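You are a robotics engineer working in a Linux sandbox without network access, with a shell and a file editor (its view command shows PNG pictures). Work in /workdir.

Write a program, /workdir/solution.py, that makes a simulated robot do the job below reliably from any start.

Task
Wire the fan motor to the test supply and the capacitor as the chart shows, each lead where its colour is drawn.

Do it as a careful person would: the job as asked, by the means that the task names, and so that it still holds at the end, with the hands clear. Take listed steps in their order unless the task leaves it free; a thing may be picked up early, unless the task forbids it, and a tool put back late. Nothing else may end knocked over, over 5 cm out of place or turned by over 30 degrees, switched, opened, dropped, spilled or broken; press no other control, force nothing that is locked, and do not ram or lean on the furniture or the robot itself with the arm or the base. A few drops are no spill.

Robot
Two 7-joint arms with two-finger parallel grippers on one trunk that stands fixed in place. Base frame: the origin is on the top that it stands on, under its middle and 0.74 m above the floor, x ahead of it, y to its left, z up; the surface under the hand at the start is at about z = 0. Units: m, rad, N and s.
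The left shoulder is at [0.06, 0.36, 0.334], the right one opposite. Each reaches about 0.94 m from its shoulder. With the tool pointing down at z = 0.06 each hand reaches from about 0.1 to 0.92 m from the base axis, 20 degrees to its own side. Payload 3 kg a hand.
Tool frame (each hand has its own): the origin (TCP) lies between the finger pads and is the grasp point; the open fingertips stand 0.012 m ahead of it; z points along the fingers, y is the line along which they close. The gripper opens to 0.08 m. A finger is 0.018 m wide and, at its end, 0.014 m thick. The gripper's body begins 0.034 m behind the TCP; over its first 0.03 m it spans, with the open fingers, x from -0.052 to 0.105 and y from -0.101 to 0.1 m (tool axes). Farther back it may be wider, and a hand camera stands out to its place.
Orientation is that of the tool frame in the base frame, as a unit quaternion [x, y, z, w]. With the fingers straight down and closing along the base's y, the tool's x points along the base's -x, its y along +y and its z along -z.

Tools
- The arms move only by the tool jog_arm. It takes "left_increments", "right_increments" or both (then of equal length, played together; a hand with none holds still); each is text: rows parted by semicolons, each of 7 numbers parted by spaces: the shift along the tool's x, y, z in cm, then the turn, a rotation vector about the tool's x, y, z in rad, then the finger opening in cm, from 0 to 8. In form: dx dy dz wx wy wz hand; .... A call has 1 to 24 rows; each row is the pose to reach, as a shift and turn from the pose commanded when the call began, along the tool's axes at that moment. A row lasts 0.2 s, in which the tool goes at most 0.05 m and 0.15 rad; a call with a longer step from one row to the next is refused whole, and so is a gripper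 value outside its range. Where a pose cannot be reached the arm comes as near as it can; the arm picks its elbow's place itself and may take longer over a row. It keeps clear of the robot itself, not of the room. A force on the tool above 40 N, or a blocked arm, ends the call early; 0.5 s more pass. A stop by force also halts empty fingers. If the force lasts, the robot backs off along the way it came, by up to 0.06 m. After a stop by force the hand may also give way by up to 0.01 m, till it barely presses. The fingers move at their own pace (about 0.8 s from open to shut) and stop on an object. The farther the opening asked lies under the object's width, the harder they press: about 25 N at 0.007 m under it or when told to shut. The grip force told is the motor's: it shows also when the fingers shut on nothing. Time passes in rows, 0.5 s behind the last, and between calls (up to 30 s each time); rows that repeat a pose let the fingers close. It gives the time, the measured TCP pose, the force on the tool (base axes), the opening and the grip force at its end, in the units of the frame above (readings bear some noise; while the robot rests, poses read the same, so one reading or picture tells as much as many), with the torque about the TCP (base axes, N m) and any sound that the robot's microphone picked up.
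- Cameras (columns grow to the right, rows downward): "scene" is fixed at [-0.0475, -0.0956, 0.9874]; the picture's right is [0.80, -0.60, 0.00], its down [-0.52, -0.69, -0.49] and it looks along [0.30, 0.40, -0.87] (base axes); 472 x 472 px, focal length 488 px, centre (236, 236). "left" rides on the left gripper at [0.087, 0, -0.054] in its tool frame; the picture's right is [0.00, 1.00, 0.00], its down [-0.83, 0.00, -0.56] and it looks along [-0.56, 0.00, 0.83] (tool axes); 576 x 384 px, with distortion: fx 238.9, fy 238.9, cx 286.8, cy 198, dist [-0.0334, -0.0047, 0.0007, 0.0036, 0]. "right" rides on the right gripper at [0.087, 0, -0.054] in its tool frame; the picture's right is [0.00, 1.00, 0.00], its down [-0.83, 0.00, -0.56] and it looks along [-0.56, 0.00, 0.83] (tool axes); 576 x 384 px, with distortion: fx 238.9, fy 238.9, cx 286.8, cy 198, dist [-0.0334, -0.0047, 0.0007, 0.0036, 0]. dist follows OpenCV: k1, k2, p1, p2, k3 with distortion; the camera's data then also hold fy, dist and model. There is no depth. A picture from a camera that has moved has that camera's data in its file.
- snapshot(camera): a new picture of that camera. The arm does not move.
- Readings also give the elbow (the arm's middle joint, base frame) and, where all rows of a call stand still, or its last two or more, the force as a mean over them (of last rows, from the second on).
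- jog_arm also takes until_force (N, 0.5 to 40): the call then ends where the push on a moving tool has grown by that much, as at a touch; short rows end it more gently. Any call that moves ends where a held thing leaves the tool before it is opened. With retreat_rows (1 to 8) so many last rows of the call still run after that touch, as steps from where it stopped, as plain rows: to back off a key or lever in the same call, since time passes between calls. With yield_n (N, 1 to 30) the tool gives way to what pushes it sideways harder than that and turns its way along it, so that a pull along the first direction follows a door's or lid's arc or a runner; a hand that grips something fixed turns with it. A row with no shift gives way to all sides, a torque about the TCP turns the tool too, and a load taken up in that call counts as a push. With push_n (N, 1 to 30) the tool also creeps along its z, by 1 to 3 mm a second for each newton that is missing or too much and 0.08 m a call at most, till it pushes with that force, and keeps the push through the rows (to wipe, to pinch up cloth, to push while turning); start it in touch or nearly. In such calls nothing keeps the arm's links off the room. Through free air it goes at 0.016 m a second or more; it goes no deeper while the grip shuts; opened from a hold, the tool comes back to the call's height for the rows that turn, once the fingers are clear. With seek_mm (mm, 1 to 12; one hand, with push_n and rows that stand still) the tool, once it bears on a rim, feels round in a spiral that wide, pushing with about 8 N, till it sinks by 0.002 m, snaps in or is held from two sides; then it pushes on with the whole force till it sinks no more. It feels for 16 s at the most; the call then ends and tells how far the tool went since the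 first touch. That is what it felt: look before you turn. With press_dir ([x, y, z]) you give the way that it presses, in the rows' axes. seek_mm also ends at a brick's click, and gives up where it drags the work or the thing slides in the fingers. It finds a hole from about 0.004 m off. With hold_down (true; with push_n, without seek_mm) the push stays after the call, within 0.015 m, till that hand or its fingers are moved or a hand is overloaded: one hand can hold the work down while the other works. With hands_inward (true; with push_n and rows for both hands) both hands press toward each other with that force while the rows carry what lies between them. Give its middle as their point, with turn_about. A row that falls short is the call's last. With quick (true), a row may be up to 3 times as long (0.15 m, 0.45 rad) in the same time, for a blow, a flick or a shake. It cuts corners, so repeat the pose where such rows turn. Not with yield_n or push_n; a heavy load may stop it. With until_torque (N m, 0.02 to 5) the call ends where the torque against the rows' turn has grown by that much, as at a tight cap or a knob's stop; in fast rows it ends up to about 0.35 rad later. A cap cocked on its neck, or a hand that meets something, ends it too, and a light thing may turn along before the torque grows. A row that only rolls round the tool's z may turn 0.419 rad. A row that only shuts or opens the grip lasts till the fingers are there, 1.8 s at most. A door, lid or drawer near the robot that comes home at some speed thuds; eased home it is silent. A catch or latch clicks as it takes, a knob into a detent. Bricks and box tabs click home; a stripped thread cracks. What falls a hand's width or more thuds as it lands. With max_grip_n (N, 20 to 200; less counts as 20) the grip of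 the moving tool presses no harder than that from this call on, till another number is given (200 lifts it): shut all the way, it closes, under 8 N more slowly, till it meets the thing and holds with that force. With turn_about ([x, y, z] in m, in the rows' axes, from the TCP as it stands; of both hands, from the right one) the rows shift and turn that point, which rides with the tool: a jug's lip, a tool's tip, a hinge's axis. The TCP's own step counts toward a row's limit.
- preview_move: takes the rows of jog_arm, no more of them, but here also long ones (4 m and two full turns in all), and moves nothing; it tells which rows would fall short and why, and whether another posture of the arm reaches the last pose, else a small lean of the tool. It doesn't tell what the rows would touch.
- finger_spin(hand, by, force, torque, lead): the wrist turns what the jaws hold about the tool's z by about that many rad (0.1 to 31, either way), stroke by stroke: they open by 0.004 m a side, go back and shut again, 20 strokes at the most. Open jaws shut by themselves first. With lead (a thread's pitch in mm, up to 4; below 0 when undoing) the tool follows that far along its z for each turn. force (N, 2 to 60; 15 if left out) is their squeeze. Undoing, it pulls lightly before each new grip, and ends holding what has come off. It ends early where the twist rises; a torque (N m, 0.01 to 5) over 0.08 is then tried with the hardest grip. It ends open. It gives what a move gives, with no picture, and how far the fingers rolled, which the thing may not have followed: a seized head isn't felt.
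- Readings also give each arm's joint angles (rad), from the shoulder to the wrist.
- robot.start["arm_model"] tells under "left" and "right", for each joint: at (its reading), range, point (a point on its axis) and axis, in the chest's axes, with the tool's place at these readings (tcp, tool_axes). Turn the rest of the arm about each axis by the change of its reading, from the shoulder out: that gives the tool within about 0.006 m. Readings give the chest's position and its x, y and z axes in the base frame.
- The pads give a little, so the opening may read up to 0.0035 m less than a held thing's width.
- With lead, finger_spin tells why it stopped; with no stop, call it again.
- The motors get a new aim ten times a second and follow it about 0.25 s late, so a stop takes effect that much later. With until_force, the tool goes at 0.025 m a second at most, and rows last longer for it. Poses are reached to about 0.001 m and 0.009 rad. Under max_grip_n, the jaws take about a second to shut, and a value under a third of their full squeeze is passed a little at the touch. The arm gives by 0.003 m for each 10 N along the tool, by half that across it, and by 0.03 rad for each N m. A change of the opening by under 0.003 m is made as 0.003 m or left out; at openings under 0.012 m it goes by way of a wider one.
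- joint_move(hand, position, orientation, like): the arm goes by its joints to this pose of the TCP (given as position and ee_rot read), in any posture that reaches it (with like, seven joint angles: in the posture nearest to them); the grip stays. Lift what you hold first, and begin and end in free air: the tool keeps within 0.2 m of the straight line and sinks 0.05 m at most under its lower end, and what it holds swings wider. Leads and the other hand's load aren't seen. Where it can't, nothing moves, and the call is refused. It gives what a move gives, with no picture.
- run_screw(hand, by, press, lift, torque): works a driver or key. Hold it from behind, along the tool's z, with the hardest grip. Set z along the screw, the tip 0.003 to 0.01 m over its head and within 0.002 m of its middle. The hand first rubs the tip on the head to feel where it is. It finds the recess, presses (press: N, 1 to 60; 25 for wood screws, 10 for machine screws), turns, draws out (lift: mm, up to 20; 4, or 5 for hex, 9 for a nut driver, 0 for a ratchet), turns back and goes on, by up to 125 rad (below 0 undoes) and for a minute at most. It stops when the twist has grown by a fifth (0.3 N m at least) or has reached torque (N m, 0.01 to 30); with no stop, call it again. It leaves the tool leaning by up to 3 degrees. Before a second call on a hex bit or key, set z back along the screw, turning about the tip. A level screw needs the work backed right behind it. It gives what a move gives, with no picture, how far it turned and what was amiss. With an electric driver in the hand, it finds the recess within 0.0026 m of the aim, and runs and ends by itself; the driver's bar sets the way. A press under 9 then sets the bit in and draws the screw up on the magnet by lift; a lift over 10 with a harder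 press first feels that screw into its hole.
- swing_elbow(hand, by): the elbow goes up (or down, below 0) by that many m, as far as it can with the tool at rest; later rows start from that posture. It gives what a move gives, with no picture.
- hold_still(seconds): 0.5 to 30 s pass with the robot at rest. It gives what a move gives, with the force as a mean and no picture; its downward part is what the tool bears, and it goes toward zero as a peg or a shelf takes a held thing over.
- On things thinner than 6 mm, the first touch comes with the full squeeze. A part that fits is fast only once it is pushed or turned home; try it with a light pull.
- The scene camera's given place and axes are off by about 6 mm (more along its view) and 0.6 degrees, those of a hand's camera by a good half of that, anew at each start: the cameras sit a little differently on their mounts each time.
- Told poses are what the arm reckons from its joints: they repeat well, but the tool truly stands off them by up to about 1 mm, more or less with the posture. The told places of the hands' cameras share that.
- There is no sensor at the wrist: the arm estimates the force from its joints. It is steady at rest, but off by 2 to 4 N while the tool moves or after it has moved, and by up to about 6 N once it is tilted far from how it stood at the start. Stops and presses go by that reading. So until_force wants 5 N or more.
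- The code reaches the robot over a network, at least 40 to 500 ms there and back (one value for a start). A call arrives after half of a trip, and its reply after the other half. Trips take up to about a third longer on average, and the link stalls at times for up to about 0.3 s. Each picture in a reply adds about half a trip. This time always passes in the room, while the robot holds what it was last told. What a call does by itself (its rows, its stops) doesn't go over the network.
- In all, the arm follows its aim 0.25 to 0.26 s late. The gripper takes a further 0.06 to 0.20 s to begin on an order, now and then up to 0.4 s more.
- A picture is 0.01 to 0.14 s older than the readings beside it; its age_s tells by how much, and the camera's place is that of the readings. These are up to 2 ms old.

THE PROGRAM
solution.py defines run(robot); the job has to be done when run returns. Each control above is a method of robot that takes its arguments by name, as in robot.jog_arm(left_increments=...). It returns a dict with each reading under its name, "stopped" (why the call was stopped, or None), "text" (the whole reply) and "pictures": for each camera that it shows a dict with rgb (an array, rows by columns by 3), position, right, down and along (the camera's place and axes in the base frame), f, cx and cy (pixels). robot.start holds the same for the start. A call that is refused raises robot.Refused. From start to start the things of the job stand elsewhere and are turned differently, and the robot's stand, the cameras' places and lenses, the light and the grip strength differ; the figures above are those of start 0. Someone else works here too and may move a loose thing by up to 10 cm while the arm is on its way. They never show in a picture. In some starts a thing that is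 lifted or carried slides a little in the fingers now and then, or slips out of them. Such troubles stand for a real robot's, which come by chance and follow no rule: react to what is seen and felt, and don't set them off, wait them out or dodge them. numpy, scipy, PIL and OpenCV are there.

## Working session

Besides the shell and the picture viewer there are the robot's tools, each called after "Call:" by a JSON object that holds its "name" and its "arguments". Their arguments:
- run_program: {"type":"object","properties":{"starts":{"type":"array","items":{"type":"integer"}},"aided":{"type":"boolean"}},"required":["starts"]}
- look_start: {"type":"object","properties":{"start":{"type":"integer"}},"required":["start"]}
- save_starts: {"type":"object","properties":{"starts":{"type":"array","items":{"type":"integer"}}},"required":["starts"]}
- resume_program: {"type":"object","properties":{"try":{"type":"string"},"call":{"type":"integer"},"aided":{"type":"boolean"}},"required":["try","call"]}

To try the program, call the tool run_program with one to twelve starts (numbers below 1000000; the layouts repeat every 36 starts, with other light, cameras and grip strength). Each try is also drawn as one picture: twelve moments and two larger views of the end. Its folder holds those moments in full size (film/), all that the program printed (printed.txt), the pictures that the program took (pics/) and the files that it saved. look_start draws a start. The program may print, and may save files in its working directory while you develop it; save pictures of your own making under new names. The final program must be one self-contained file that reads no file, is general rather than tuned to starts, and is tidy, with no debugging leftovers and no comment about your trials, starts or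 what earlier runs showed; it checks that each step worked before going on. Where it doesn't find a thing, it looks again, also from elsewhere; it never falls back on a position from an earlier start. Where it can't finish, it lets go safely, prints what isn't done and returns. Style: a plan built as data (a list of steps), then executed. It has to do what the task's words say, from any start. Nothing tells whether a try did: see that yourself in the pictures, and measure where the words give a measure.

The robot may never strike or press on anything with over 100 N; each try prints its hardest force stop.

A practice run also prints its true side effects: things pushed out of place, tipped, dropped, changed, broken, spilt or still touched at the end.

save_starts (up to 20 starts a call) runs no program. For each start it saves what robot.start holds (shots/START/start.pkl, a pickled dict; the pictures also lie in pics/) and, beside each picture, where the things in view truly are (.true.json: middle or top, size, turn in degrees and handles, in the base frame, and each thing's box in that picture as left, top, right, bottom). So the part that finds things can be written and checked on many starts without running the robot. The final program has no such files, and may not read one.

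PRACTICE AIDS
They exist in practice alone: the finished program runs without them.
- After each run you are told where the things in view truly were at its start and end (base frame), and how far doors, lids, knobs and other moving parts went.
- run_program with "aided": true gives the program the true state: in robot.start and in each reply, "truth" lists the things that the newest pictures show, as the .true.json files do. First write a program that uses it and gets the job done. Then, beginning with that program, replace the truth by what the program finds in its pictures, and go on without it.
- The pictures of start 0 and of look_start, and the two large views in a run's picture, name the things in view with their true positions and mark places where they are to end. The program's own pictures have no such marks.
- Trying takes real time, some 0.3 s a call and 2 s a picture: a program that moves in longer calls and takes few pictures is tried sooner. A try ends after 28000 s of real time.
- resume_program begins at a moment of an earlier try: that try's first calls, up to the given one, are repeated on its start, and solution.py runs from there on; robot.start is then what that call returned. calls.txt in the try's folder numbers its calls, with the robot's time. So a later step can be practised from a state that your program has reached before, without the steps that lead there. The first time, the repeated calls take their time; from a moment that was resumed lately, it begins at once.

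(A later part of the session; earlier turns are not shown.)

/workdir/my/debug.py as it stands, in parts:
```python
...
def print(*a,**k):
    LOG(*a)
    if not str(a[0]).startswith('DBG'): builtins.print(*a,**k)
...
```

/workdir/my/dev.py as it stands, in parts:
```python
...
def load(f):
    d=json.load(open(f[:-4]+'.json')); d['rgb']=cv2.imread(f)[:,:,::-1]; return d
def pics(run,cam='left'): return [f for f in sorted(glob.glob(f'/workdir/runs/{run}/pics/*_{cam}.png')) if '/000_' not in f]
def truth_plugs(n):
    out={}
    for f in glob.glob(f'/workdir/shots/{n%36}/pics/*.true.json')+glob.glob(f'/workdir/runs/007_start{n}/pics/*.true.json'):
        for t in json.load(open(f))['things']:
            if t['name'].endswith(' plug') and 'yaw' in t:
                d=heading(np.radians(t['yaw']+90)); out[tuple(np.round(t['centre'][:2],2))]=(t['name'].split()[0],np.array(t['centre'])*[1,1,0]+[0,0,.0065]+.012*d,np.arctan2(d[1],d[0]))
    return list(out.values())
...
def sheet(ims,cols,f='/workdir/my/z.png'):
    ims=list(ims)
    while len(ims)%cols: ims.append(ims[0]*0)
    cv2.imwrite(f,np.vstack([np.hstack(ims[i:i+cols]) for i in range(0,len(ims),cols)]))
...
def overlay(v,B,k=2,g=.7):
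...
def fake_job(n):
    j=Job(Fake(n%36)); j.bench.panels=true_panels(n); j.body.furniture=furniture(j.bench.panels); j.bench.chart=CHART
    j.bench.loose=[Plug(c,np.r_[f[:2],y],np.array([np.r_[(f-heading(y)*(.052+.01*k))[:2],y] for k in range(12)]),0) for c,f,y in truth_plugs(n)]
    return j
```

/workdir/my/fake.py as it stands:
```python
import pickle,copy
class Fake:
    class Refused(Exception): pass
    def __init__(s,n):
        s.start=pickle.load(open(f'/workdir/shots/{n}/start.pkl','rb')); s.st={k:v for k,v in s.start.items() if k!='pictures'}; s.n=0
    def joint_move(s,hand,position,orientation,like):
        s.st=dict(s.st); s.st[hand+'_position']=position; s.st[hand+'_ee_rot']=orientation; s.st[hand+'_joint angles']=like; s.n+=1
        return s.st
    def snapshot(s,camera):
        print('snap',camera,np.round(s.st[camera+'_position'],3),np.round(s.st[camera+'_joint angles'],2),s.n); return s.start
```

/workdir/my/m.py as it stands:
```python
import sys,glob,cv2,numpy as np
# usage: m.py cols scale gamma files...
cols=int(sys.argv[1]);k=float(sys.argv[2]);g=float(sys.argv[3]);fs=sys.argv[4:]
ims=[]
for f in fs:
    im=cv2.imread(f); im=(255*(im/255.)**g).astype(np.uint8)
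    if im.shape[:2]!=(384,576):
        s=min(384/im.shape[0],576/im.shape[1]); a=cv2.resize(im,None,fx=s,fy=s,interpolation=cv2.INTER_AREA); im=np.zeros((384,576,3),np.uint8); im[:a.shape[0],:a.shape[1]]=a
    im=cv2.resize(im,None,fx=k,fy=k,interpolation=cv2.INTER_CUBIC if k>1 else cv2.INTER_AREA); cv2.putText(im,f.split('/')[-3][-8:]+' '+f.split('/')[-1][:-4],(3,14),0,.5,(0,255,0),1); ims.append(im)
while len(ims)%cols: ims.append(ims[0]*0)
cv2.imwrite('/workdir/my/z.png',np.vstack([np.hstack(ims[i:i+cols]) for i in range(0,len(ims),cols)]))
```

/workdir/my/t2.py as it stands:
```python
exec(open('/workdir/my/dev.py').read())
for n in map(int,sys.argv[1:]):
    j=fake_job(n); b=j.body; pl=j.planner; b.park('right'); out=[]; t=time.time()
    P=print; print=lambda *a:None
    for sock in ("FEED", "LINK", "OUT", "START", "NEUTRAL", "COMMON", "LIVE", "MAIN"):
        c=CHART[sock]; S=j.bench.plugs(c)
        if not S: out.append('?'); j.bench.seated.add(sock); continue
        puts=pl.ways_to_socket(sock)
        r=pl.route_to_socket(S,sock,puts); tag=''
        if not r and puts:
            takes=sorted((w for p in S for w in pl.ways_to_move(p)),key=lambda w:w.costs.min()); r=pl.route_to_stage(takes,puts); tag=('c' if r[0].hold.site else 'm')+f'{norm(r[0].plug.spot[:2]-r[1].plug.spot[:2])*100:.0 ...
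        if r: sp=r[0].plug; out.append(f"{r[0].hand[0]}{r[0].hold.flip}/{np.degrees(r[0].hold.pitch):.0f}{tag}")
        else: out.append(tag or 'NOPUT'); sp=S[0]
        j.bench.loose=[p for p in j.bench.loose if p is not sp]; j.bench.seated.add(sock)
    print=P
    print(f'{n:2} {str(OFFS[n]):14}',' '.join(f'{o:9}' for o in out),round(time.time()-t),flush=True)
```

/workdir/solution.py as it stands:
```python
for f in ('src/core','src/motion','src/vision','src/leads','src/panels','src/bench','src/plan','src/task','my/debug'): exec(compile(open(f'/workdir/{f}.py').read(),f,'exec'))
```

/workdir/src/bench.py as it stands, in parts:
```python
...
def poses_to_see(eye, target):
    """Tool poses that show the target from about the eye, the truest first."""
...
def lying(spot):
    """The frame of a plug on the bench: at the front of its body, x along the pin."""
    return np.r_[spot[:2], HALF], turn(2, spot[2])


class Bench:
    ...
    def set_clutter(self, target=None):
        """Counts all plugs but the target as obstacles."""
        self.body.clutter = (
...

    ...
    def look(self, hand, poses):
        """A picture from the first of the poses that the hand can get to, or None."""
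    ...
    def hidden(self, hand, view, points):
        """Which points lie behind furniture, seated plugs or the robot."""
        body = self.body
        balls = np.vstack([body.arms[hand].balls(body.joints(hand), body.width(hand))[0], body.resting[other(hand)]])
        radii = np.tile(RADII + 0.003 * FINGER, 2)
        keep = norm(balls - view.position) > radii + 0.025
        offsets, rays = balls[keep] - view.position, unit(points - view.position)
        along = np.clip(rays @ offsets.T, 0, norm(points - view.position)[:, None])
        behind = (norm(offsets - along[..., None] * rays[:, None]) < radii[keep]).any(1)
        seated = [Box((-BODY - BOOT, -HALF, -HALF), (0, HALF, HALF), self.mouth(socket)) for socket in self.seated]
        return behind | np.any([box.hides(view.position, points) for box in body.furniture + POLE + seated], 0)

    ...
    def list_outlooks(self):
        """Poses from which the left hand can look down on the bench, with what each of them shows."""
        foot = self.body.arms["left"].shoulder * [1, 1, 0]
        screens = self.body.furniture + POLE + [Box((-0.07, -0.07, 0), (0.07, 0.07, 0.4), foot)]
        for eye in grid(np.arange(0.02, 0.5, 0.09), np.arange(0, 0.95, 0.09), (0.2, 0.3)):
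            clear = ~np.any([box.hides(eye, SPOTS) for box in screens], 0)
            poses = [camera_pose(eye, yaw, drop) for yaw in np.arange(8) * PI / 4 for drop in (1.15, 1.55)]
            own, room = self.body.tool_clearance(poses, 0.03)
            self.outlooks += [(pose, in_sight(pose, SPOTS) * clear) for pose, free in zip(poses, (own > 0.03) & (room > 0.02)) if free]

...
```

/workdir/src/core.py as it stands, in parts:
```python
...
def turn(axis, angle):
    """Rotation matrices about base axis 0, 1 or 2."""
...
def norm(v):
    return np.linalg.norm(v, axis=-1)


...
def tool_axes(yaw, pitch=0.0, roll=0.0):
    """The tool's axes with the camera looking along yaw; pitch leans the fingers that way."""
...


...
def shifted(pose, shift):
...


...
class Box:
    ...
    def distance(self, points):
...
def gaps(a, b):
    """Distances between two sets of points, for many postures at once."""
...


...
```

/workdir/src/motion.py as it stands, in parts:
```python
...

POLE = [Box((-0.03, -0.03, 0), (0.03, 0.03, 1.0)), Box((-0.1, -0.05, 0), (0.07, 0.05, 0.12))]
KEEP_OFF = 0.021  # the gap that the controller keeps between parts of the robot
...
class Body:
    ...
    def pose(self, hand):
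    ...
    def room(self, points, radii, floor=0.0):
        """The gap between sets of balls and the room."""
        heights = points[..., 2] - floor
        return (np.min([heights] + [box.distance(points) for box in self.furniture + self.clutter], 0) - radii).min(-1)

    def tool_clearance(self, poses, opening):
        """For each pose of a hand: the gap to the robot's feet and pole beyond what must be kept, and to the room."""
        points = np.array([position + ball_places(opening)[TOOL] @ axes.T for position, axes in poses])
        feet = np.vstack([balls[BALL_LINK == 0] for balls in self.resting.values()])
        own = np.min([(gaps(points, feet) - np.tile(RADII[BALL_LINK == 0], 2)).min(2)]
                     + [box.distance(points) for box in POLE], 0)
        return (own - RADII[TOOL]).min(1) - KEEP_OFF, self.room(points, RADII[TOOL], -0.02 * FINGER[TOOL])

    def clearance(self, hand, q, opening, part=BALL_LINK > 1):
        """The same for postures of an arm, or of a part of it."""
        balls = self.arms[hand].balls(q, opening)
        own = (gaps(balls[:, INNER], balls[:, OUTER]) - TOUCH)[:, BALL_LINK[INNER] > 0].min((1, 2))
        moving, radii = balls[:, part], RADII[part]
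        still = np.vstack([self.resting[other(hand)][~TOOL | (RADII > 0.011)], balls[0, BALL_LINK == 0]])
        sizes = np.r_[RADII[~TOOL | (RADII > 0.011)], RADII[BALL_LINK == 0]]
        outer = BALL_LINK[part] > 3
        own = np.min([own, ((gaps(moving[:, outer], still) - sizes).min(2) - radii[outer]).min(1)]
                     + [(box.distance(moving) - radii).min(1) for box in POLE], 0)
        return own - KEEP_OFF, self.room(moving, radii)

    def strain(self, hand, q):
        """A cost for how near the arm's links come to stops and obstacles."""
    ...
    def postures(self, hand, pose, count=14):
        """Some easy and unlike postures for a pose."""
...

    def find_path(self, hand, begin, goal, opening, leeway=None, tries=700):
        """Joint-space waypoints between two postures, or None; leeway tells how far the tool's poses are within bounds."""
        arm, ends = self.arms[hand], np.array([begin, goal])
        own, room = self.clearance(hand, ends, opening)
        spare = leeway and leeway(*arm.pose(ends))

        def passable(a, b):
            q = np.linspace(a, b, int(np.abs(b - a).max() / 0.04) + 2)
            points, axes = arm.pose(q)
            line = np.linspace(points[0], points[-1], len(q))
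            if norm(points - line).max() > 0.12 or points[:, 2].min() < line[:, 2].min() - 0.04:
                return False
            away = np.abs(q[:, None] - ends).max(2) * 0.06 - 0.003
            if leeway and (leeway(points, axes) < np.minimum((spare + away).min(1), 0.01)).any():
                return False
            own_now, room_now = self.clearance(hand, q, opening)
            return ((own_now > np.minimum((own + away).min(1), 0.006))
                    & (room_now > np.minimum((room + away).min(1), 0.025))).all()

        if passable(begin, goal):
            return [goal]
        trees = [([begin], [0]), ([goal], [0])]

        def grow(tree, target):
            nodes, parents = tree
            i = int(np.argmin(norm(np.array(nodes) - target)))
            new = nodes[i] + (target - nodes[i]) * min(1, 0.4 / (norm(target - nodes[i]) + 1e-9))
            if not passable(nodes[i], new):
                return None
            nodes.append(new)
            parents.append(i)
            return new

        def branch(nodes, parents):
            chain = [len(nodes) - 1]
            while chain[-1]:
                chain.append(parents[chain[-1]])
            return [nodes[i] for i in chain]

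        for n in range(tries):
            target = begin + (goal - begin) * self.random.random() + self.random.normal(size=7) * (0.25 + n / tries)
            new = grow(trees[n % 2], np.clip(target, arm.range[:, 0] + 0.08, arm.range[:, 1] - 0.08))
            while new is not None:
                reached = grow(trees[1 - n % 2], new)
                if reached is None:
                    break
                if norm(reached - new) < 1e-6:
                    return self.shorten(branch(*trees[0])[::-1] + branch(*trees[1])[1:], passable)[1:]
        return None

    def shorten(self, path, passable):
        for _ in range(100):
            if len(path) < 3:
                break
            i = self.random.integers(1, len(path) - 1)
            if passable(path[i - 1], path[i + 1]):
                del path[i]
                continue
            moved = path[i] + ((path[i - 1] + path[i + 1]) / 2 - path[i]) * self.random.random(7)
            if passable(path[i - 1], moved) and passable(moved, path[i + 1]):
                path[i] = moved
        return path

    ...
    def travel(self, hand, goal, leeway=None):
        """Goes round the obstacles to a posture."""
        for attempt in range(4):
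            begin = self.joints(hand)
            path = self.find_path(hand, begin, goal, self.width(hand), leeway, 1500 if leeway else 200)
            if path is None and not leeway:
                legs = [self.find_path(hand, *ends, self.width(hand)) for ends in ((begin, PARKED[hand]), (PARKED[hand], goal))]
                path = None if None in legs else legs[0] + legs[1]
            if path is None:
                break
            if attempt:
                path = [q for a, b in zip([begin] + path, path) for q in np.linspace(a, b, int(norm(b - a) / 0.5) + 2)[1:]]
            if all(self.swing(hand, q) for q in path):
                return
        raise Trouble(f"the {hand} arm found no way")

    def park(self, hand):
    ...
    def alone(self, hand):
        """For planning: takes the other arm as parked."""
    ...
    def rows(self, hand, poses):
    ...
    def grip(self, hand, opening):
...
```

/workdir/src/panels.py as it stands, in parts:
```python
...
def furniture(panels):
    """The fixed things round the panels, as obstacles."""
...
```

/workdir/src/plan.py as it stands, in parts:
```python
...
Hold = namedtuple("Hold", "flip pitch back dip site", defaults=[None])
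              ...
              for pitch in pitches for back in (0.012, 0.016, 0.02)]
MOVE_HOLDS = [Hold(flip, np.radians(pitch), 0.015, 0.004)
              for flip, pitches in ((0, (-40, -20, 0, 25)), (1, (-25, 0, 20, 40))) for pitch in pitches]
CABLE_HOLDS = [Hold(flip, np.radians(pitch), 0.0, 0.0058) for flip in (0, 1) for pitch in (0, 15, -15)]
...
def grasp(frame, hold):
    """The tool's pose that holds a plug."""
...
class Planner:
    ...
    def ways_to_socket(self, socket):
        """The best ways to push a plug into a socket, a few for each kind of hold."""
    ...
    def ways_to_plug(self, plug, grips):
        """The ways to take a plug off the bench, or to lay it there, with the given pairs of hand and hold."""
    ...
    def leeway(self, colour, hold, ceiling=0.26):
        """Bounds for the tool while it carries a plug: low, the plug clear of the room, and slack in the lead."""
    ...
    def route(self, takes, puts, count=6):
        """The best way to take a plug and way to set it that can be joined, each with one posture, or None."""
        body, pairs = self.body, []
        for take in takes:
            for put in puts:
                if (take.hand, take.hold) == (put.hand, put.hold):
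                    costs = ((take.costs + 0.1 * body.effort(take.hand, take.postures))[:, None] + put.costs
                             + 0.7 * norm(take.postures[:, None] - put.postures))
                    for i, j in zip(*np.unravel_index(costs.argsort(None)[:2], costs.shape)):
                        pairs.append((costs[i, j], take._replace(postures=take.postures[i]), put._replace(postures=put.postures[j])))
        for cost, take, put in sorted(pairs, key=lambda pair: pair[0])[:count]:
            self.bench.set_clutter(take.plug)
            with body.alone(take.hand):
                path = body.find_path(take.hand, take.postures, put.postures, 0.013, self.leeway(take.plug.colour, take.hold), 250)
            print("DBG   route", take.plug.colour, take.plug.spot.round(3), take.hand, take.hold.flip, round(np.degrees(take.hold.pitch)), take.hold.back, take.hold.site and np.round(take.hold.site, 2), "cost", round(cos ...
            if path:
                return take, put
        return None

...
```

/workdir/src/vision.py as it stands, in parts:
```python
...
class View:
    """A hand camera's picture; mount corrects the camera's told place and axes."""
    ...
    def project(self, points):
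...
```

```bash
cd /workdir && cat > my/t6.py <<'E'
exec(open('/workdir/my/dev.py').read())
j=fake_job(16); b=j.body; pl=j.planner; b.park('right'); j.bench.loose=[]; j.bench.seated={'FEED','LINK','OUT'}
puts=pl.ways_to_socket('START')
for w in puts:
    print(w.hand,w.hold,w.poses[0][0],w.poses[0][1][:,2]); 
    for q,c in zip(w.postures,w.costs): print('   ',q.round(2),round(c,1),np.round(b.clearance('left',q,.013),3).ravel())
w=puts[0]
P=print; print=lambda *a:None
for x,y in ((.2,.1),(.3,.1),(.15,.15),(.3,.05),(.38,.13)):
    o=[]
    for yaw in range(0,360,45):
        p=Plug('blue',np.array([x,y,np.radians(yaw)]),np.zeros((0,3)),0); j.bench.set_clutter()
        T=pl.ways_to_plug(p,[w[:2]])
        if not T: o.append('   --   '); continue
        D=norm(T[0].postures[:,None]-w.postures); i,k=np.unravel_index(D.argmin(),D.shape); t=time.time()
        path=b.find_path('left',T[0].postures[i],w.postures[k],.013,pl.leeway('blue',w.hold),1000)
        o.append(f'{D.min():.1f}/{len(path) if path else "x"}/{time.time()-t:.0f}s')
    P(x,y,o)
E
OMP_NUM_THREADS=1 python my/t6.py
```

```text
left Hold(flip=1, pitch=np.float64(0.10471975511965978), back=0.016, dip=0.004, site=None) [0.2171 0.4315 0.0857] [ 0.1045 -0.1727 -0.9794]
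    [-1.27  0.07  0.28  2.95 -2.47 -0.27 -1.63] 4.2 [0.014 0.026]
    [ 1.68 -0.08 -2.64  2.94 -2.54 -0.26 -1.54] 3.9 [0.011 0.026]
    [-1.6   0.1   0.66  2.92 -2.61 -0.25 -1.46] 4.7 [0.002 0.026]
left Hold(flip=1, pitch=np.float64(0.0), back=0.02, dip=0.004, site=None) [0.219  0.426  0.0839] [ 0.     0.5   -0.866]
    [ 1.25  0.36 -0.54  3.    2.28 -0.28  1.58] 6.2 [0.001 0.031]
    [-1.9  -0.36  2.6   3.    2.28 -0.28  1.58] 6.2 [0.001 0.031]
0.2 0.1 ['2.4/4/1s', '3.0/4/2s', '2.9/7/2s', '3.2/x/1s', '2.7/x/1s', '2.1/x/1s', '2.1/x/1s', '   --   ']
0.3 0.1 ['   --   ', '2.3/x/1s', '2.7/5/1s', '3.1/x/1s', '3.6/x/1s', '   --   ', '   --   ', '1.7/x/1s']
0.15 0.15 ['2.7/x/1s', '3.1/x/1s', '3.8/x/1s', '   --   ', '2.6/5/1s', '2.0/4/1s', '2.1/3/1s', '   --   ']
0.3 0.05 ['2.0/6/2s', '2.4/4/1s', '2.8/x/1s', '3.3/x/1s', '3.7/x/1s', '2.4/4/2s', '2.3/x/1s', '2.0/4/1s']
0.38 0.13 ['   --   ', '   --   ', '2.6/6/2s', '3.0/x/1s', '   --   ', '   --   ', '2.5/x/1s', '   --   ']
```

```bash
cd /workdir && python - <<'E'
s=open('/workdir/src/motion.py').read()
a=s.index("    def find_path("); b=s.index("    def shorten(")
s=s[:a]+'''    def find_path(self, hand, begin, goal, opening, leeway=None, tries=700):
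        """Joint-space waypoints between two postures, or None; leeway tells how far the tool's poses are within bounds."""
        arm, ends = self.arms[hand], np.array([begin, goal])
        wanted = np.array([0.006, 0.02, 0.01])[:3 if leeway else 2, None]

        def margins(q):
            return np.array([*self.clearance(hand, q, opening)] + ([leeway(*arm.pose(q))] if leeway else []))

        def free(q):
            away = np.abs(q[:, None] - ends).max(2) * 0.04 - 0.003
            return (margins(q) > np.minimum((at_ends[:, None] + away).min(2), wanted)).all(0)

        def passable(a, b):
            q = np.linspace(a, b, int(np.abs(b - a).max() / 0.04) + 2)
            points = arm.pose(q)[0]
            line = np.linspace(points[0], points[-1], len(q))
            return norm(points - line).max() < 0.12 and points[:, 2].min() > line[:, 2].min() - 0.04 and free(q).all()

        def grow(tree, target):
            """Extends a tree toward a posture, as far as the way is free."""
            nodes, parents = tree
            i = int(np.argmin(norm(np.array(nodes) - target)))
            step = (target - nodes[i]) * min(1, 0.4 / (norm(target - nodes[i]) + 1e-9))
            q = nodes[i] + np.linspace(0, 1, 8)[1:, None] * step
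            count = np.cumprod(free(q)).sum()
            if count > 1:
                nodes.append(q[count - 1])
                parents.append(i)
            return count

        def branch(nodes, parents):
            chain = [len(nodes) - 1]
            while chain[-1]:
                chain.append(parents[chain[-1]])
            return [nodes[i] for i in chain]

        at_ends = margins(ends)
        if passable(begin, goal):
            return [goal]
        trees = [([begin], [0]), ([goal], [0])]
        for n in range(tries):
            first, second = trees[::1 if n % 2 else -1]
            if n % 4 < 2:
                target = begin + (goal - begin) * self.random.random() + self.random.normal(size=7) * (0.25 + n / tries)
            else:
                target = first[0][int(len(first[0]) * self.random.random() ** 0.5)] + self.random.normal(size=7) * 0.25
            if grow(first, np.clip(target, arm.range[:, 0] + 0.06, arm.range[:, 1] - 0.06)) > 1:
                while grow(second, first[0][-1]) == 7:
                    if norm(second[0][-1] - first[0][-1]) < 1e-6:
                        return self.shorten(branch(*trees[0])[::-1] + branch(*trees[1])[1:], passable)[1:]
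        return None

'''+s[b:]
open('/workdir/src/motion.py','w').write(s)
E
OMP_NUM_THREADS=1 python my/t6.py | tail -5; python -c "
import pickle;print(pickle.load(open('/workdir/shots/0/start.pkl','rb'))['arm_model']['left']['range'])"
```

```text
0.2 0.1 ['2.4/4/1s', '3.0/4/2s', '2.9/5/2s', '3.2/6/3s', '2.7/5/2s', '2.1/4/2s', '2.1/5/1s', '   --   ']
0.3 0.1 ['   --   ', '2.3/4/2s', '2.7/5/3s', '3.1/x/3s', '3.6/7/2s', '   --   ', '   --   ', '1.7/5/1s']
0.15 0.15 ['2.7/4/2s', '3.1/6/2s', '3.8/4/2s', '   --   ', '2.6/5/2s', '2.0/4/1s', '2.1/5/1s', '   --   ']
0.3 0.05 ['2.0/5/2s', '2.4/5/1s', '2.8/5/2s', '3.3/5/4s', '3.7/7/3s', '2.4/5/2s', '2.3/5/2s', '2.0/4/1s']
0.38 0.13 ['   --   ', '   --   ', '2.6/4/2s', '3.0/5/1s', '   --   ', '   --   ', '2.5/5/2s', '   --   ']
[[-2.86234, 2.86234], [-1.72788, 1.72788], [-2.86234, 2.86234], [0.10472, 3.03687], [-2.86234, 2.86234], [-0.57596, 3.12414], [-3.64774, 2.07694]]
```

```bash
cd /workdir && sed -i 's/self.leeway(take.plug.colour, take.hold), 250)/self.leeway(take.plug.colour, take.hold))/' src/plan.py && sed -i 's/leeway, 1500 if leeway else 200)/leeway, 2500 if leeway else 200)/' src/motion.py && (OMP_NUM_THREADS=1 python my/t2.py 0 2 7 8 11 12 14 15 16 > /tmp/a.txt 2>&1 &  OMP_NUM_THREADS=1 python my/t2.py 18 21 23 24 27 28 29 30 35 > /tmp/b.txt 2>&1; wait); cat /tmp/a.txt /tmp/b.txt; python - <<'E'
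exec(open('/workdir/my/dev.py').read())
for n in (0,2,7,8,11,28,27,29): print(n,[(c[:3],f[:2].round(3).tolist(),round(np.degrees(y))) for c,f,y in truth_plugs(n) if c in (('yellow','blue') if n!=8 else ('black',))])
E
```

```text
 0 (0, 0)         l0/-20m7  --0       l1/15c9   l1/15c15  ?         ?         l1/35     l0/10     13
 2 (0, -0.05)     --0       ?         l0/10     l0/25m4   l1/35     l0/10     l1/35     ?         12
 7 (0, 0)         l0/-20m4  --0       l0/10     l1/0      ?         ?         ?         ?         12
 8 (0, 0)         r0/31     l0/25m3   l0/10     l1/6      l1/35     --0       l1/20     l0/10     37
11 (0, -0.05)     l0/0m5    --1       l1/20     r1/0      ?         ?         l1/35     l0/10     19
12 (0, 0)         r1/20     l0/10     l0/10     l1/6      ?         ?         l1/35     l0/10     15
14 (0, 0)         ?         ?         l0/10     l1/6      l1/35     l1/20     l1/20     l0/10     14
15 (0, 0)         l0/10     l1/20     l0/10     l1/6      l1/35     ?         ?         ?         11
16 (0, 0)         l0/10     l0/10     l0/10     l1/40m6   l1/35     l1/20     l1/35     l0/10     14
18 (0, 0)         l0/10     l1/20m3   l0/10     l1/6      l1/35     l0/10     l1/35     l0/10     33
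21 (0, 0)         ?         ?         l0/10     l1/6      l1/35     l1/20     l1/35     l0/18     11
23 (0, 0)         r1/12     l0/10     l0/18     l0/25m6   ?         ?         l1/20     l0/10     17
24 (0, 0)         r1/20     l0/0m4    r1/35     l1/6      ?         ?         l1/20     l0/10     13
27 (-0.05, 0.05)  NOPUT     l0/10     r1/12     NOPUT     l1/35     l1/20     l1/35     l1/15c7   12
28 (0, 0)         r1/20     l1/15c9   l0/10     l1/6      l1/35     l1/20     l1/35     l0/25     25
29 (-0.05, 0.05)  NOPUT     --1       r0/10     ?         l1/35     l1/20     l1/35     l0/10     65
30 (0, 0)         r1/20     l0/18     l0/10     l1/6      l1/35     ?         l1/35     l0/10     13
35 (0, 0)         l1/40m3   l1/0c8    l0/10     l1/6      l1/20     l0/10     l1/20     l0/10     20
0 [('yel', [0.122, 0.107], 67), ('yel', [0.17, 0.087], 67), ('blu', [0.171, 0.224], 127), ('blu', [0.212, 0.255], 127)]
2 [('yel', [0.148, 0.065], 87), ('blu', [0.194, 0.102], 81), ('blu', [0.246, 0.094], 81)]
7 [('yel', [0.134, 0.102], 83), ('yel', [0.186, 0.096], 83), ('blu', [0.304, 0.132], 71), ('blu', [0.353, 0.115], 71)]
8 [('bla', [0.122, 0.625], -116), ('bla', [0.168, 0.602], -116)]
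11 [('yel', [0.05, 0.131], 105), ('yel', [0.1, 0.145], 106), ('blu', [0.294, 0.059], 78), ('blu', [0.345, 0.049], 78)]
28 [('yel', [0.126, 0.134], 113), ('yel', [0.174, 0.154], 113), ('blu', [0.361, 0.088], 109), ('blu', [0.41, 0.105], 109)]
27 [('yel', [0.064, 0.241], 54), ('yel', [0.106, 0.21], 54), ('blu', [0.303, 0.184], 80), ('blu', [0.355, 0.175], 80)]
29 [('yel', [-0.008, 0.25], 84), ('yel', [0.043, 0.245], 84), ('blu', [0.257, 0.18], 94)]
```

```bash
cd /workdir && cat > my/t7.py <<'E'
exec(open('/workdir/my/dev.py').read())
j=fake_job(0); b=j.body; pl=j.planner; b.park('right'); j.bench.loose=[]; j.bench.set_clutter()
for spot in ([0.122, 0.107,np.radians(67)],[0.148, 0.065,np.radians(87)],[.122,.625,np.radians(-116)]):
  for h in MOVE_HOLDS:
    pose=grasp(lying(np.array(spot)),h); o=[]
    for hand in HANDS:
        q=b.arms[hand].postures(*pose)
        with b.alone(hand):
          if len(q): own,room=b.clearance(hand,q,.02,(BALL_LINK>1)&~TOOL); o.append((len(q),own.max().round(3),int((b.strain(hand,q)<BARRED).sum())))
          else: o.append(0)
    print(h.flip,round(np.degrees(h.pitch)),np.round(b.tool_clearance([pose],OPEN),3).ravel(),o)
E
OMP_NUM_THREADS=1 python my/t7.py | sed 's/np.float64//g'; python my/m.py 2 1 0.7 runs/007_start0/pics/002_right.png runs/007_start0/pics/028_left.png runs/018_start16/pics/058_left.png runs/007_start0/pics/000_scene.png
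```

```text
0 -40 [0.008 0.019] [(85, (0.032), 24), (45, (0.028), 20)]
0 -20 [-0.013  0.025] [(96, (0.046), 44), (45, (0.033), 8)]
0 0 [-0.024  0.022] [(166, (0.003), 73), (57, (0.003), 4)]
0 25 [-0.033  0.021] [(30, (-0.038), 0), (110, (-0.038), 0)]
1 -25 [0.016 0.021] [(92, (0.057), 43), (42, (0.025), 18)]
1 0 [-0.01   0.022] [(173, (0.003), 73), (51, (0.003), 5)]
1 20 [-0.021  0.025] [(53, (-0.031), 0), (123, (-0.031), 0)]
1 40 [-0.045  0.019] [(47, (-0.06), 0), (57, (-0.06), 0)]
0 -40 [0.007 0.019] [(75, (0.04), 34), (45, (0.032), 17)]
0 -20 [-0.015  0.025] [(88, (0.009), 39), (46, (0.03), 8)]
0 0 [-0.042  0.022] [(102, (-0.023), 0), (62, (0.015), 22)]
0 25 [-0.047  0.021] [(29, (-0.033), 0), (77, (0.009), 5)]
1 -25 [-0.009  0.021] [(93, (0.036), 35), (30, (0.02), 8)]
1 0 [-0.042  0.022] [(101, (0.015), 55), (63, (-0.023), 0)]
1 20 [-0.046  0.025] [(48, (0.011), 9), (115, (-0.029), 0)]
1 40 [-0.048  0.019] [(49, (0.004), 6), (71, (-0.041), 0)]
0 -40 [0.086 0.019] [(14, (-0.003), 0), 0]
0 -20 [0.104 0.025] [(100, (0.075), 66), 0]
0 0 [0.129 0.022] [(122, (0.116), 111), 0]
0 25 [0.158 0.021] [(35, (0.089), 34), 0]
1 -25 [0.06  0.021] [(94, (0.055), 50), 0]
1 0 [0.081 0.022] [(135, (0.115), 119), 0]
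1 20 [0.11  0.024] [(47, (0.094), 45), 0]
1 40 [0.148 0.011] [(46, (0.12), 41), 0]
```

View /workdir/my/z.png

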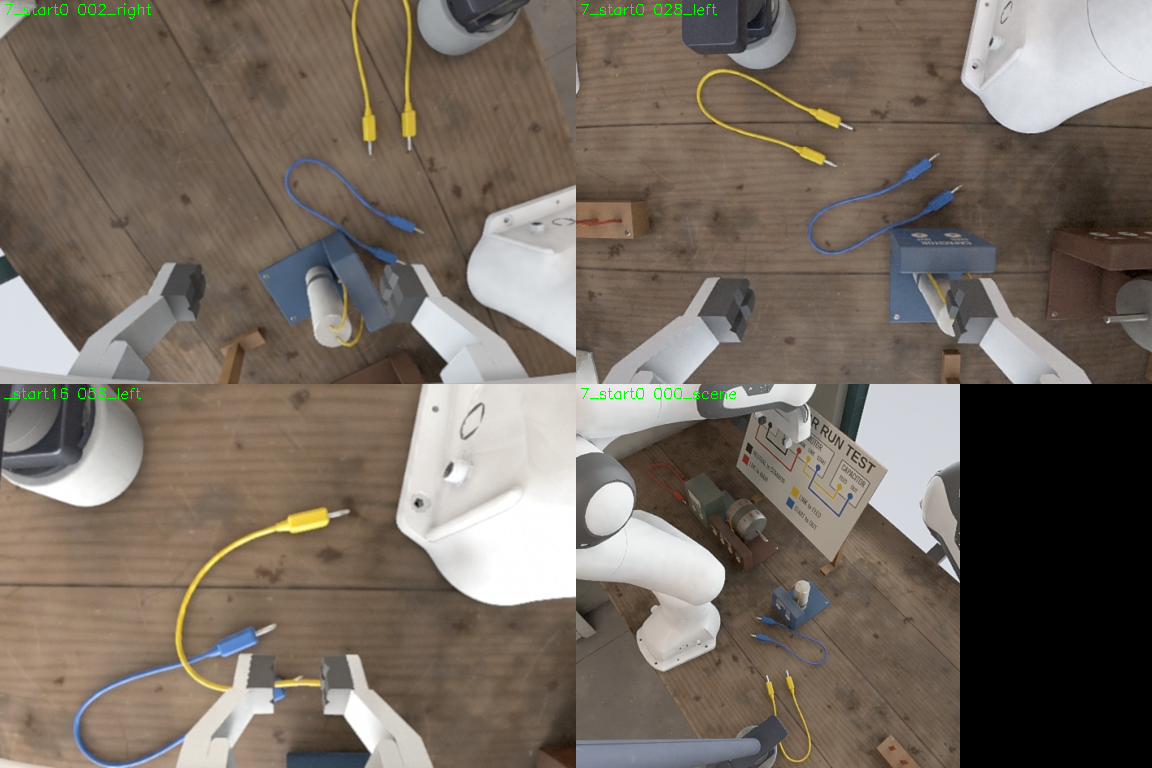

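```bash
cd /workdir && cat > my/t8.py <<'E'
exec(open('/workdir/my/dev.py').read())
B=[Box((-.05,-.05,0),(.05,.05,.08),round_about=2),Box((-.02,-.02,0),(.02,.02,.6),round_about=2),POLE[1]]
ims=[]
for f in ['007_start0/pics/002_right','007_start0/pics/028_left','018_start16/pics/058_left','007_start3/pics/000_scene']:
    v=View(load(f'/workdir/runs/{f}.png')); im=overlay(v,B,2); c=(v.project(np.array([0,0,.08]))*2).astype(int)
    im=cv2.copyMakeBorder(im,300,300,300,300,0); ims.append(im[c[1]+100:c[1]+600,c[0]+50:c[0]+550])
sheet(ims,2)
E
OMP_NUM_THREADS=1 python my/t8.py; python - <<'E'
exec(open('/workdir/my/dev.py').read())
for f in sorted(glob.glob('/workdir/runs/0*/pics/*_left.png')+glob.glob('/workdir/runs/0*/pics/*_right.png')):
    d=json.load(open(f[:-4]+'.json')); d['rgb']=np.zeros((2,2,3)); v=View(d); p=v.project(np.array([0,0,.1]))
    if 60<p[0]<516 and 40<p[1]<340 and norm(v.position-[0,0,.1])<.45 and (np.array([0,0,.1])-v.position)@v.axes[:,2]>0: print(f[14:],p.round(),v.position.round(2))
E
```

```text
005_start13/pics/008_right.png [508.  54.] [0.15 0.04 0.28]
005_start29/pics/006_right.png [507.  52.] [0.15 0.04 0.28]Traceback (most recent call last):
  File "/workdir/my/t8.py", line 7, in <module>
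    sheet(ims,2)
    ~~~~~^^^^^^^
  File "<string>", line 26, in sheet
    return _nx.concatenate(arrs, 0, dtype=dtype, casting=casting)
           ~~~~~~~~~~~~~~~^^^^^^^^^^^^^^^^^^^^^^^^^^^^^^^^^^^^^^^
ValueError: all the input array dimensions except for the concatenation axis must match exactly, but along dimension 1, the array at index 0 has size 1000 and the array at index 1 has size 500
```

View /workdir/my/z.png

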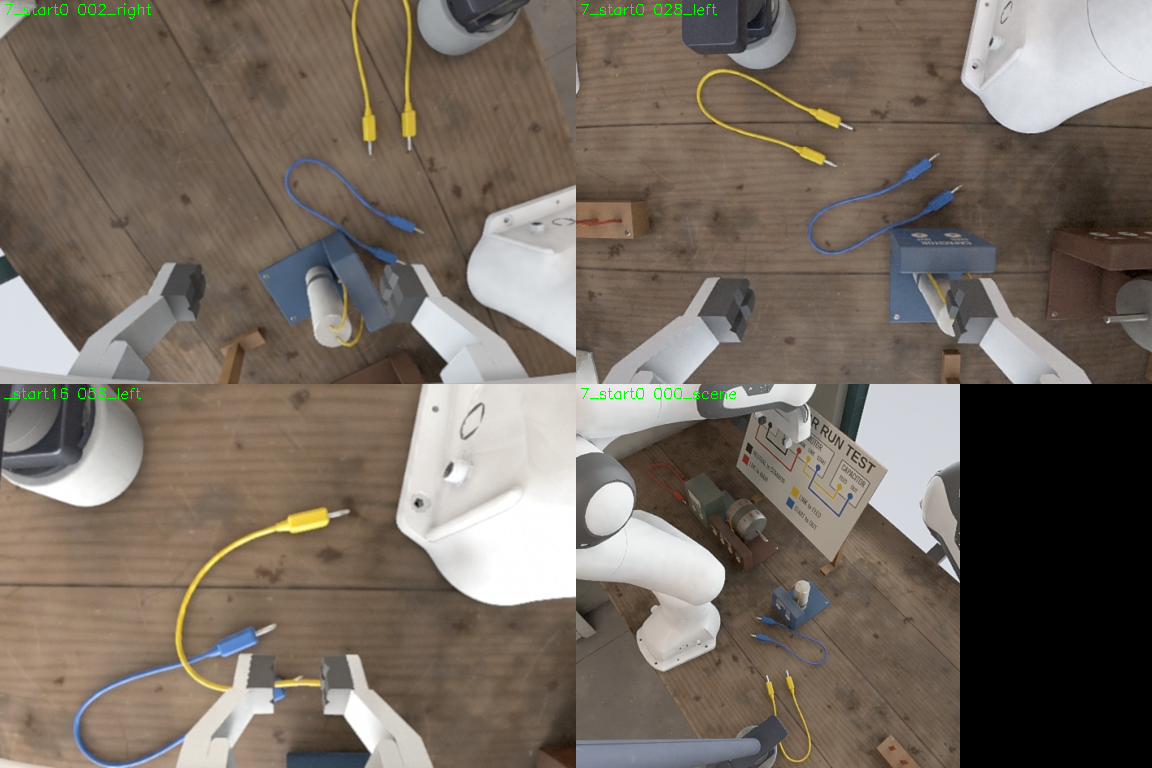

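```bash
cd /workdir && cat > my/exp3.py <<'E'
def run(robot):
    job=Job(robot); b=job.body; be=job.bench; b.furniture=furniture(np.array([[.26,.645],[.26,.49],[.26,.225]])); b.grip('left',.02)
    b.park('right')
    for eye,t in (((.25,.03,.1),(0,0,.13)),((.0,.2,.11),(0,0,.14)),((.17,.14,.25),(0,0,.15))):
        print(be.look('left',poses_to_see(eye,t)) is not None)
    for yaw,start,d in ((PI/2,(.24,0,.03),-EX),(PI/2,(.24,0,.1),-EX),(PI/2,(.24,0,.2),-EX),(0,(0.0,.2,.03),-EY),(0,(0.0,.2,.12),-EY),(0,(0.14,.0,.03),-EX)):
        pose=(np.array(start),tool_axes(yaw if start[0]!=.14 else PI))
        if start[0]==.14: pose=(np.array([.2,0,.03]),pose[1]@turn(2,PI))
        if start[1]==.2: pose=(np.array([.03,.2,start[2]]),tool_axes(PI))
        q=b.postures('left',pose)
        if not len(q): print('nopost',start); continue
        b.go('left',q[0])
        for k in range(1,30):
            p=shifted(pose,d*.005*k); r=robot.preview_move(**b.rows('left',[p]))
            if 'every row is in reach' not in r['text']: break
        print(p[0].round(3),np.round(b.tool_clearance([p],.02),3).ravel(),r['text'][:200])
E
cp solution.py my/sol_dev.py; sed -i "s#'my/debug'#'my/debug','my/exp3'#" solution.py
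```

```text
(no output)
```

Call:
{"name": "run_program", "arguments": {"starts": [5]}}

```text
start 5: the program ran to its end; ended at 69 s after 118 calls; force stops 0; side effects: none; picture: runs/019_start5/film.png
truly, at the start (base frame, m): black patch lead middle [0.111, 0.849, 0.003]; black plug middle [0.102, 0.735, 0.007], turned -171.0 degrees; black plug middle [0.154, 0.744, 0.007], turned -171.0 degrees; red patch lead middle [0.399, 0.865, 0.003]; red plug middle [0.39, 0.751, 0.007], turned -171.0 degrees; red plug middle [0.442, 0.759, 0.007], turned -171.0 degrees; blue patch lead middle [0.264, -0.008, 0.003]; blue plug middle [0.3, 0.1, 0.007], turned -32.0 degrees; blue plug middle [0.344, 0.073, 0.007], turned -32.0 degrees
truly, at the end (base frame, m): black patch lead middle [0.111, 0.849, 0.003]; black plug middle [0.102, 0.735, 0.007], turned -171.0 degrees; black plug middle [0.154, 0.744, 0.007], turned -171.0 degrees; red patch lead middle [0.399, 0.865, 0.003]; red plug middle [0.39, 0.751, 0.007], turned -171.0 degrees; red plug middle [0.442, 0.759, 0.007], turned -171.0 degrees; slot wedge middle [0.246, -0.185, 0.039], turned -90.0 degrees; slot wedge middle [0.246, -0.221, 0.039], turned -90.0 degrees; slot wedge middle [0.246, -0.257, 0.039], turned -90.0 degrees; slot wedge middle [0.246, -0.293, 0.039], turned -90.0 degrees; slot wedge middle [0.246, -0.329, 0.039], turned -90.0 degrees; slot wedge middle [0.246, -0.365, 0.039], turned -90.0 degrees
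True
True
True
[0.13 0.   0.03] [-0.06   0.038] left hand would fall short: row 1 (row 1: the arm would meet the robot's body; short by 0.005 m and 0.0 rad; no clear posture reaches the last pose from here; it does with the tool turned by [-0.192, 
[0.105 0.    0.1  ] [-0.047  0.062] left hand would fall short: row 1 (row 1: the arm would meet the robot's body; short by 0.007 m and 0.0 rad; no clear posture reaches the last pose from here; it does with the tool turned by [-0.192, 
[0.095 0.    0.2  ] [-0.057  0.123] every row is in reach
nopost (0.0, 0.2, 0.03)
nopost (0.0, 0.2, 0.12)
[0.13 0.   0.03] [-0.062  0.038] left hand would fall short: row 1 (row 1: the arm would meet the robot's body; short by 0.007 m and 0.0 rad; no clear posture reaches the last pose from here; it does with the tool turned by [-0.192,
```

```bash
cd /workdir && cp my/sol_dev.py solution.py; cat > my/t8.py <<'E'
exec(open('/workdir/my/dev.py').read())
B=[Box((-.05,-.05,0),(.05,.05,.08),round_about=2),Box((-.02,-.02,0),(.02,.02,.6),round_about=2),POLE[1]]
ims=[]
for f in pics('019_start5')[:3]:
    v=View(load(f)); im=overlay(v,B,2); c=(v.project(np.array([0,0,.1]))*2).astype(int); print(v.position)
    im=cv2.copyMakeBorder(im,400,400,400,400,0); ims.append(im[c[1]+130:c[1]+670,c[0]+160:c[0]+640])
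sheet(ims,3)
E
OMP_NUM_THREADS=1 python my/t8.py
```

```text
[0.2484 0.0292 0.1009]
[-0.0293  0.1686  0.1606]
[0.1688 0.1395 0.2506]
```

View /workdir/my/z.png

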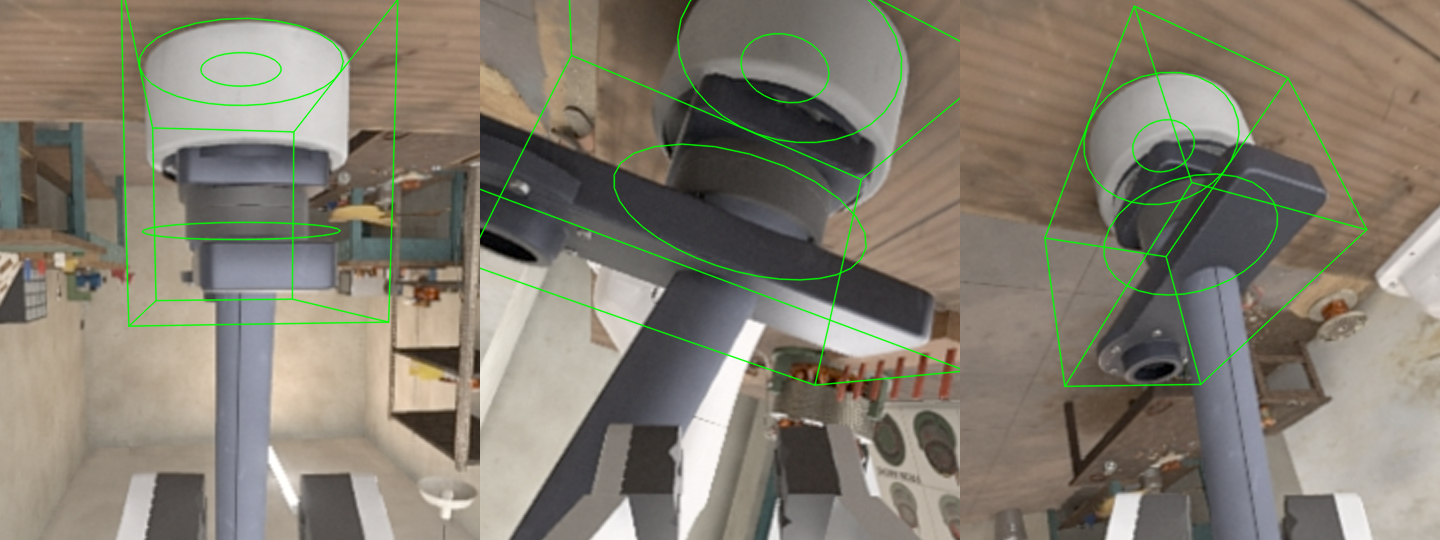

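```bash
cd /workdir && python - <<'E'
s=open('/workdir/src/motion.py').read()
s=s.replace('''POLE = [Box((-0.03, -0.03, 0), (0.03, 0.03, 1.0)), Box((-0.1, -0.05, 0), (0.07, 0.05, 0.12))]''','''POLE = Box((-0.022, -0.022, 0), (0.022, 0.022, 1.0), round_about=2)
POLE_BASE = [Box((-0.057, -0.057, 0), (0.057, 0.057, 0.085), round_about=2), Box((-0.13, -0.034, 0.075), (0.086, 0.034, 0.115))]''')
s=s.replace("for box in self.furniture + self.clutter], 0)","for box in POLE_BASE + self.furniture + self.clutter], 0)")
s=s.replace('''        own = np.min([(gaps(points, feet) - np.tile(RADII[BALL_LINK == 0], 2)).min(2)]
                     + [box.distance(points) for box in POLE], 0)''','''        own = np.minimum((gaps(points, feet) - np.tile(RADII[BALL_LINK == 0], 2)).min(2), POLE.distance(points))''')
s=s.replace('''        own = np.min([own, ((gaps(moving[:, outer], still) - sizes).min(2) - radii[outer]).min(1)]
                     + [(box.distance(moving) - radii).min(1) for box in POLE], 0)''','''        own = np.min([own, ((gaps(moving[:, outer], still) - sizes).min(2) - radii[outer]).min(1),
                      (POLE.distance(moving) - radii).min(1)], 0)''')
open('/workdir/src/motion.py','w').write(s)
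s=open('/workdir/src/bench.py').read()
s=s.replace("body.furniture + POLE + seated","body.furniture + POLE_BASE + [POLE] + seated").replace("self.body.furniture + POLE + [Box(","self.body.furniture + POLE_BASE + [POLE, Box(")
open('/workdir/src/bench.py','w').write(s)
s=open('/workdir/src/plan.py').read()
s=s.replace('''MOVE_HOLDS = [Hold(flip, np.radians(pitch), 0.015, 0.004)
              for flip, pitches in ((0, (-40, -20, 0, 25)), (1, (-25, 0, 20, 40))) for pitch in pitches]''','''MOVE_HOLDS = [Hold(flip, np.radians(pitch), back, 0.004)
              for flip, pitches in ((0, (-40, -20, 0, 25)), (1, (-25, 0, 20, 40))) for pitch in pitches for back in (0.012, 0.022)]''')
open('/workdir/src/plan.py','w').write(s)
E
(OMP_NUM_THREADS=1 python my/t2.py 0 2 7 8 > /tmp/a.txt 2>&1 &  OMP_NUM_THREADS=1 python my/t2.py 11 29 > /tmp/b.txt 2>&1; wait); cat /tmp/a.txt /tmp/b.txt
```

```text
 0 (0, 0)         r0/10     r1/0m4    l1/15c7   l1/15c14  ?         ?         l1/35     l0/10     17
 2 (0, -0.05)     l1/-25m5  ?         l1/20     l1/40m4   l1/35     l0/10     l1/35     ?         10
 7 (0, 0)         r0/10     l1/20     l0/10     l1/6      ?         ?         ?         ?         11
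 8 (0, 0)         r0/25     l1/20     l0/10     l1/6      l1/35     --0       l1/20     l0/10     19
11 (0, -0.05)     l0/10     r1/-25m14 l1/20     l1/0      ?         ?         l1/35     l0/10     11
29 (-0.05, 0.05)  NOPUT     l0/0c9    r0/10     ?         l1/35     l1/20     l1/35     l0/10     9
```

Call:
{"name": "run_program", "arguments": {"starts": [0,13], "aided": true}}

```text
start 0: the program ran to its end; ended at 874 s after 470 calls; force stops 3, the hardest at 58 N; side effects: none; picture: runs/020_start0/film.png
truly, at the start (base frame, m): red patch lead middle [0.27, 0.87, 0.003]; red plug middle [0.258, 0.757, 0.007], turned -173.0 degrees; red plug middle [0.31, 0.764, 0.007], turned -173.0 degrees; yellow patch lead middle [0.097, -0.016, 0.003]; yellow plug middle [0.117, 0.096, 0.007], turned -23.0 degrees; yellow plug middle [0.165, 0.076, 0.007], turned -23.0 degrees; blue patch lead middle [0.25, 0.132, 0.003]; blue plug middle [0.178, 0.214, 0.007], turned 37.0 degrees; blue plug middle [0.219, 0.245, 0.007], turned 37.0 degrees
truly, at the end (base frame, m): black patch lead middle [0.149, 0.585, 0.022]; black plug middle [0.248, 0.625, 0.042], turned -90.0 degrees; black plug middle [0.248, 0.55, 0.042], turned -90.0 degrees; red patch lead middle [0.159, 0.586, 0.031]; red plug middle [0.248, 0.665, 0.042], turned -90.0 degrees; red plug middle [0.248, 0.51, 0.042], turned -90.0 degrees; yellow patch lead middle [0.284, 0.23, 0.072]; yellow plug middle [0.324, 0.273, 0.015], turned -126.0 degrees; yellow plug middle [0.248, 0.245, 0.042], turned -89.0 degrees; blue patch lead middle [0.053, 0.164, 0.003]; blue plug middle [0.141, 0.111, 0.007], turned -117.0 degrees; blue plug middle [0.163, 0.137, 0.007], turned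 -91.0 degrees
the left arm found no way
the fingers did not get down to the yellow lead
the left arm was stopped: stopped (left hand): the force on the tool passed its limit at 58 N (the readings are from after the stop); the commanded pose is now the measured one
no way LINK 12 0 [([0.309, 0.295, 2.843], 0)]
no plug is in LINK
the blue lead is not where it was
the fingers did not get down to the blue lead
the fingers did not get down to the blue lead
the plug did not snap into OUT
the plug did not snap into OUT
the plug did not snap into OUT
the plug did not snap into OUT
no plug is in OUT
the fingers did not get down to the blue lead
the fingers did not get down to the blue lead
the fingers did not get down to the blue lead
the fingers did not get down to the blue lead
the fingers did not get down to the blue lead
the fingers did not get down to the blue lead
the fingers did not get down to the blue lead
the fingers did not get down to the blue lead
no plug is in START

start 13: the program ran to its end; ended at 517 s after 298 calls; force stops 1, the hardest at 51 N; side effects: none; picture: runs/020_start13/film.png
truly, at the start (base frame, m): black patch lead middle [0.085, 0.79, 0.003]; black plug middle [0.11, 0.679, 0.007], turned -154.0 degrees; black plug middle [0.157, 0.701, 0.007], turned -154.0 degrees; red patch lead middle [0.47, 0.767, 0.003]; red plug middle [0.407, 0.673, 0.007], turned 160.0 degrees; red plug middle [0.455, 0.654, 0.007], turned 159.0 degrees; yellow patch lead middle [0.211, 0.138, 0.003]; blue patch lead middle [0.338, -0.029, 0.003]; blue plug middle [0.298, 0.077, 0.007], turned 8.0 degrees; blue plug middle [0.349, 0.084, 0.007], turned 8.0 degrees
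truly, at the end (base frame, m): black patch lead middle [0.149, 0.585, 0.024]; black plug middle [0.248, 0.625, 0.042], turned -90.0 degrees; black plug middle [0.248, 0.55, 0.042], turned -90.0 degrees; red patch lead middle [0.47, 0.767, 0.003]; red plug middle [0.407, 0.673, 0.007], turned 160.0 degrees; red plug middle [0.455, 0.654, 0.007], turned 159.0 degrees; yellow plug middle [0.248, 0.245, 0.042], turned -90.0 degrees; blue patch lead middle [0.249, 0.297, 0.065]; blue plug middle [0.248, 0.205, 0.042], turned -90.0 degrees; blue plug middle [0.248, 0.43, 0.042], turned -89.0 degrees
the left arm found no way
the left arm found no way
no way LINK 12 0 [([0.217, 0.168, 5.476], 27)]
no plug is in LINK
the left arm was stopped: stopped (left hand): the force on the tool passed its limit at 51 N (the readings are from after the stop); the commanded pose is now the measured one
the red lead is not where it was
the fingers did not get down to the red lead
the fingers did not get down to the red lead
the fingers did not get down to the red lead
the fingers did not get down to the red lead
the red lead is not where it was
the fingers did not get down to the red lead
the fingers did not get down to the red lead
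no plug is in LIVE
the fingers did not get down to the red lead
the red lead is not where it was
the fingers did not get down to the red lead
the red lead is not where it was
the fingers did not get down to the red lead
the red lead is not where it was
the fingers did not get down to the red lead
the red lead is not where it was
no plug is in MAIN
```

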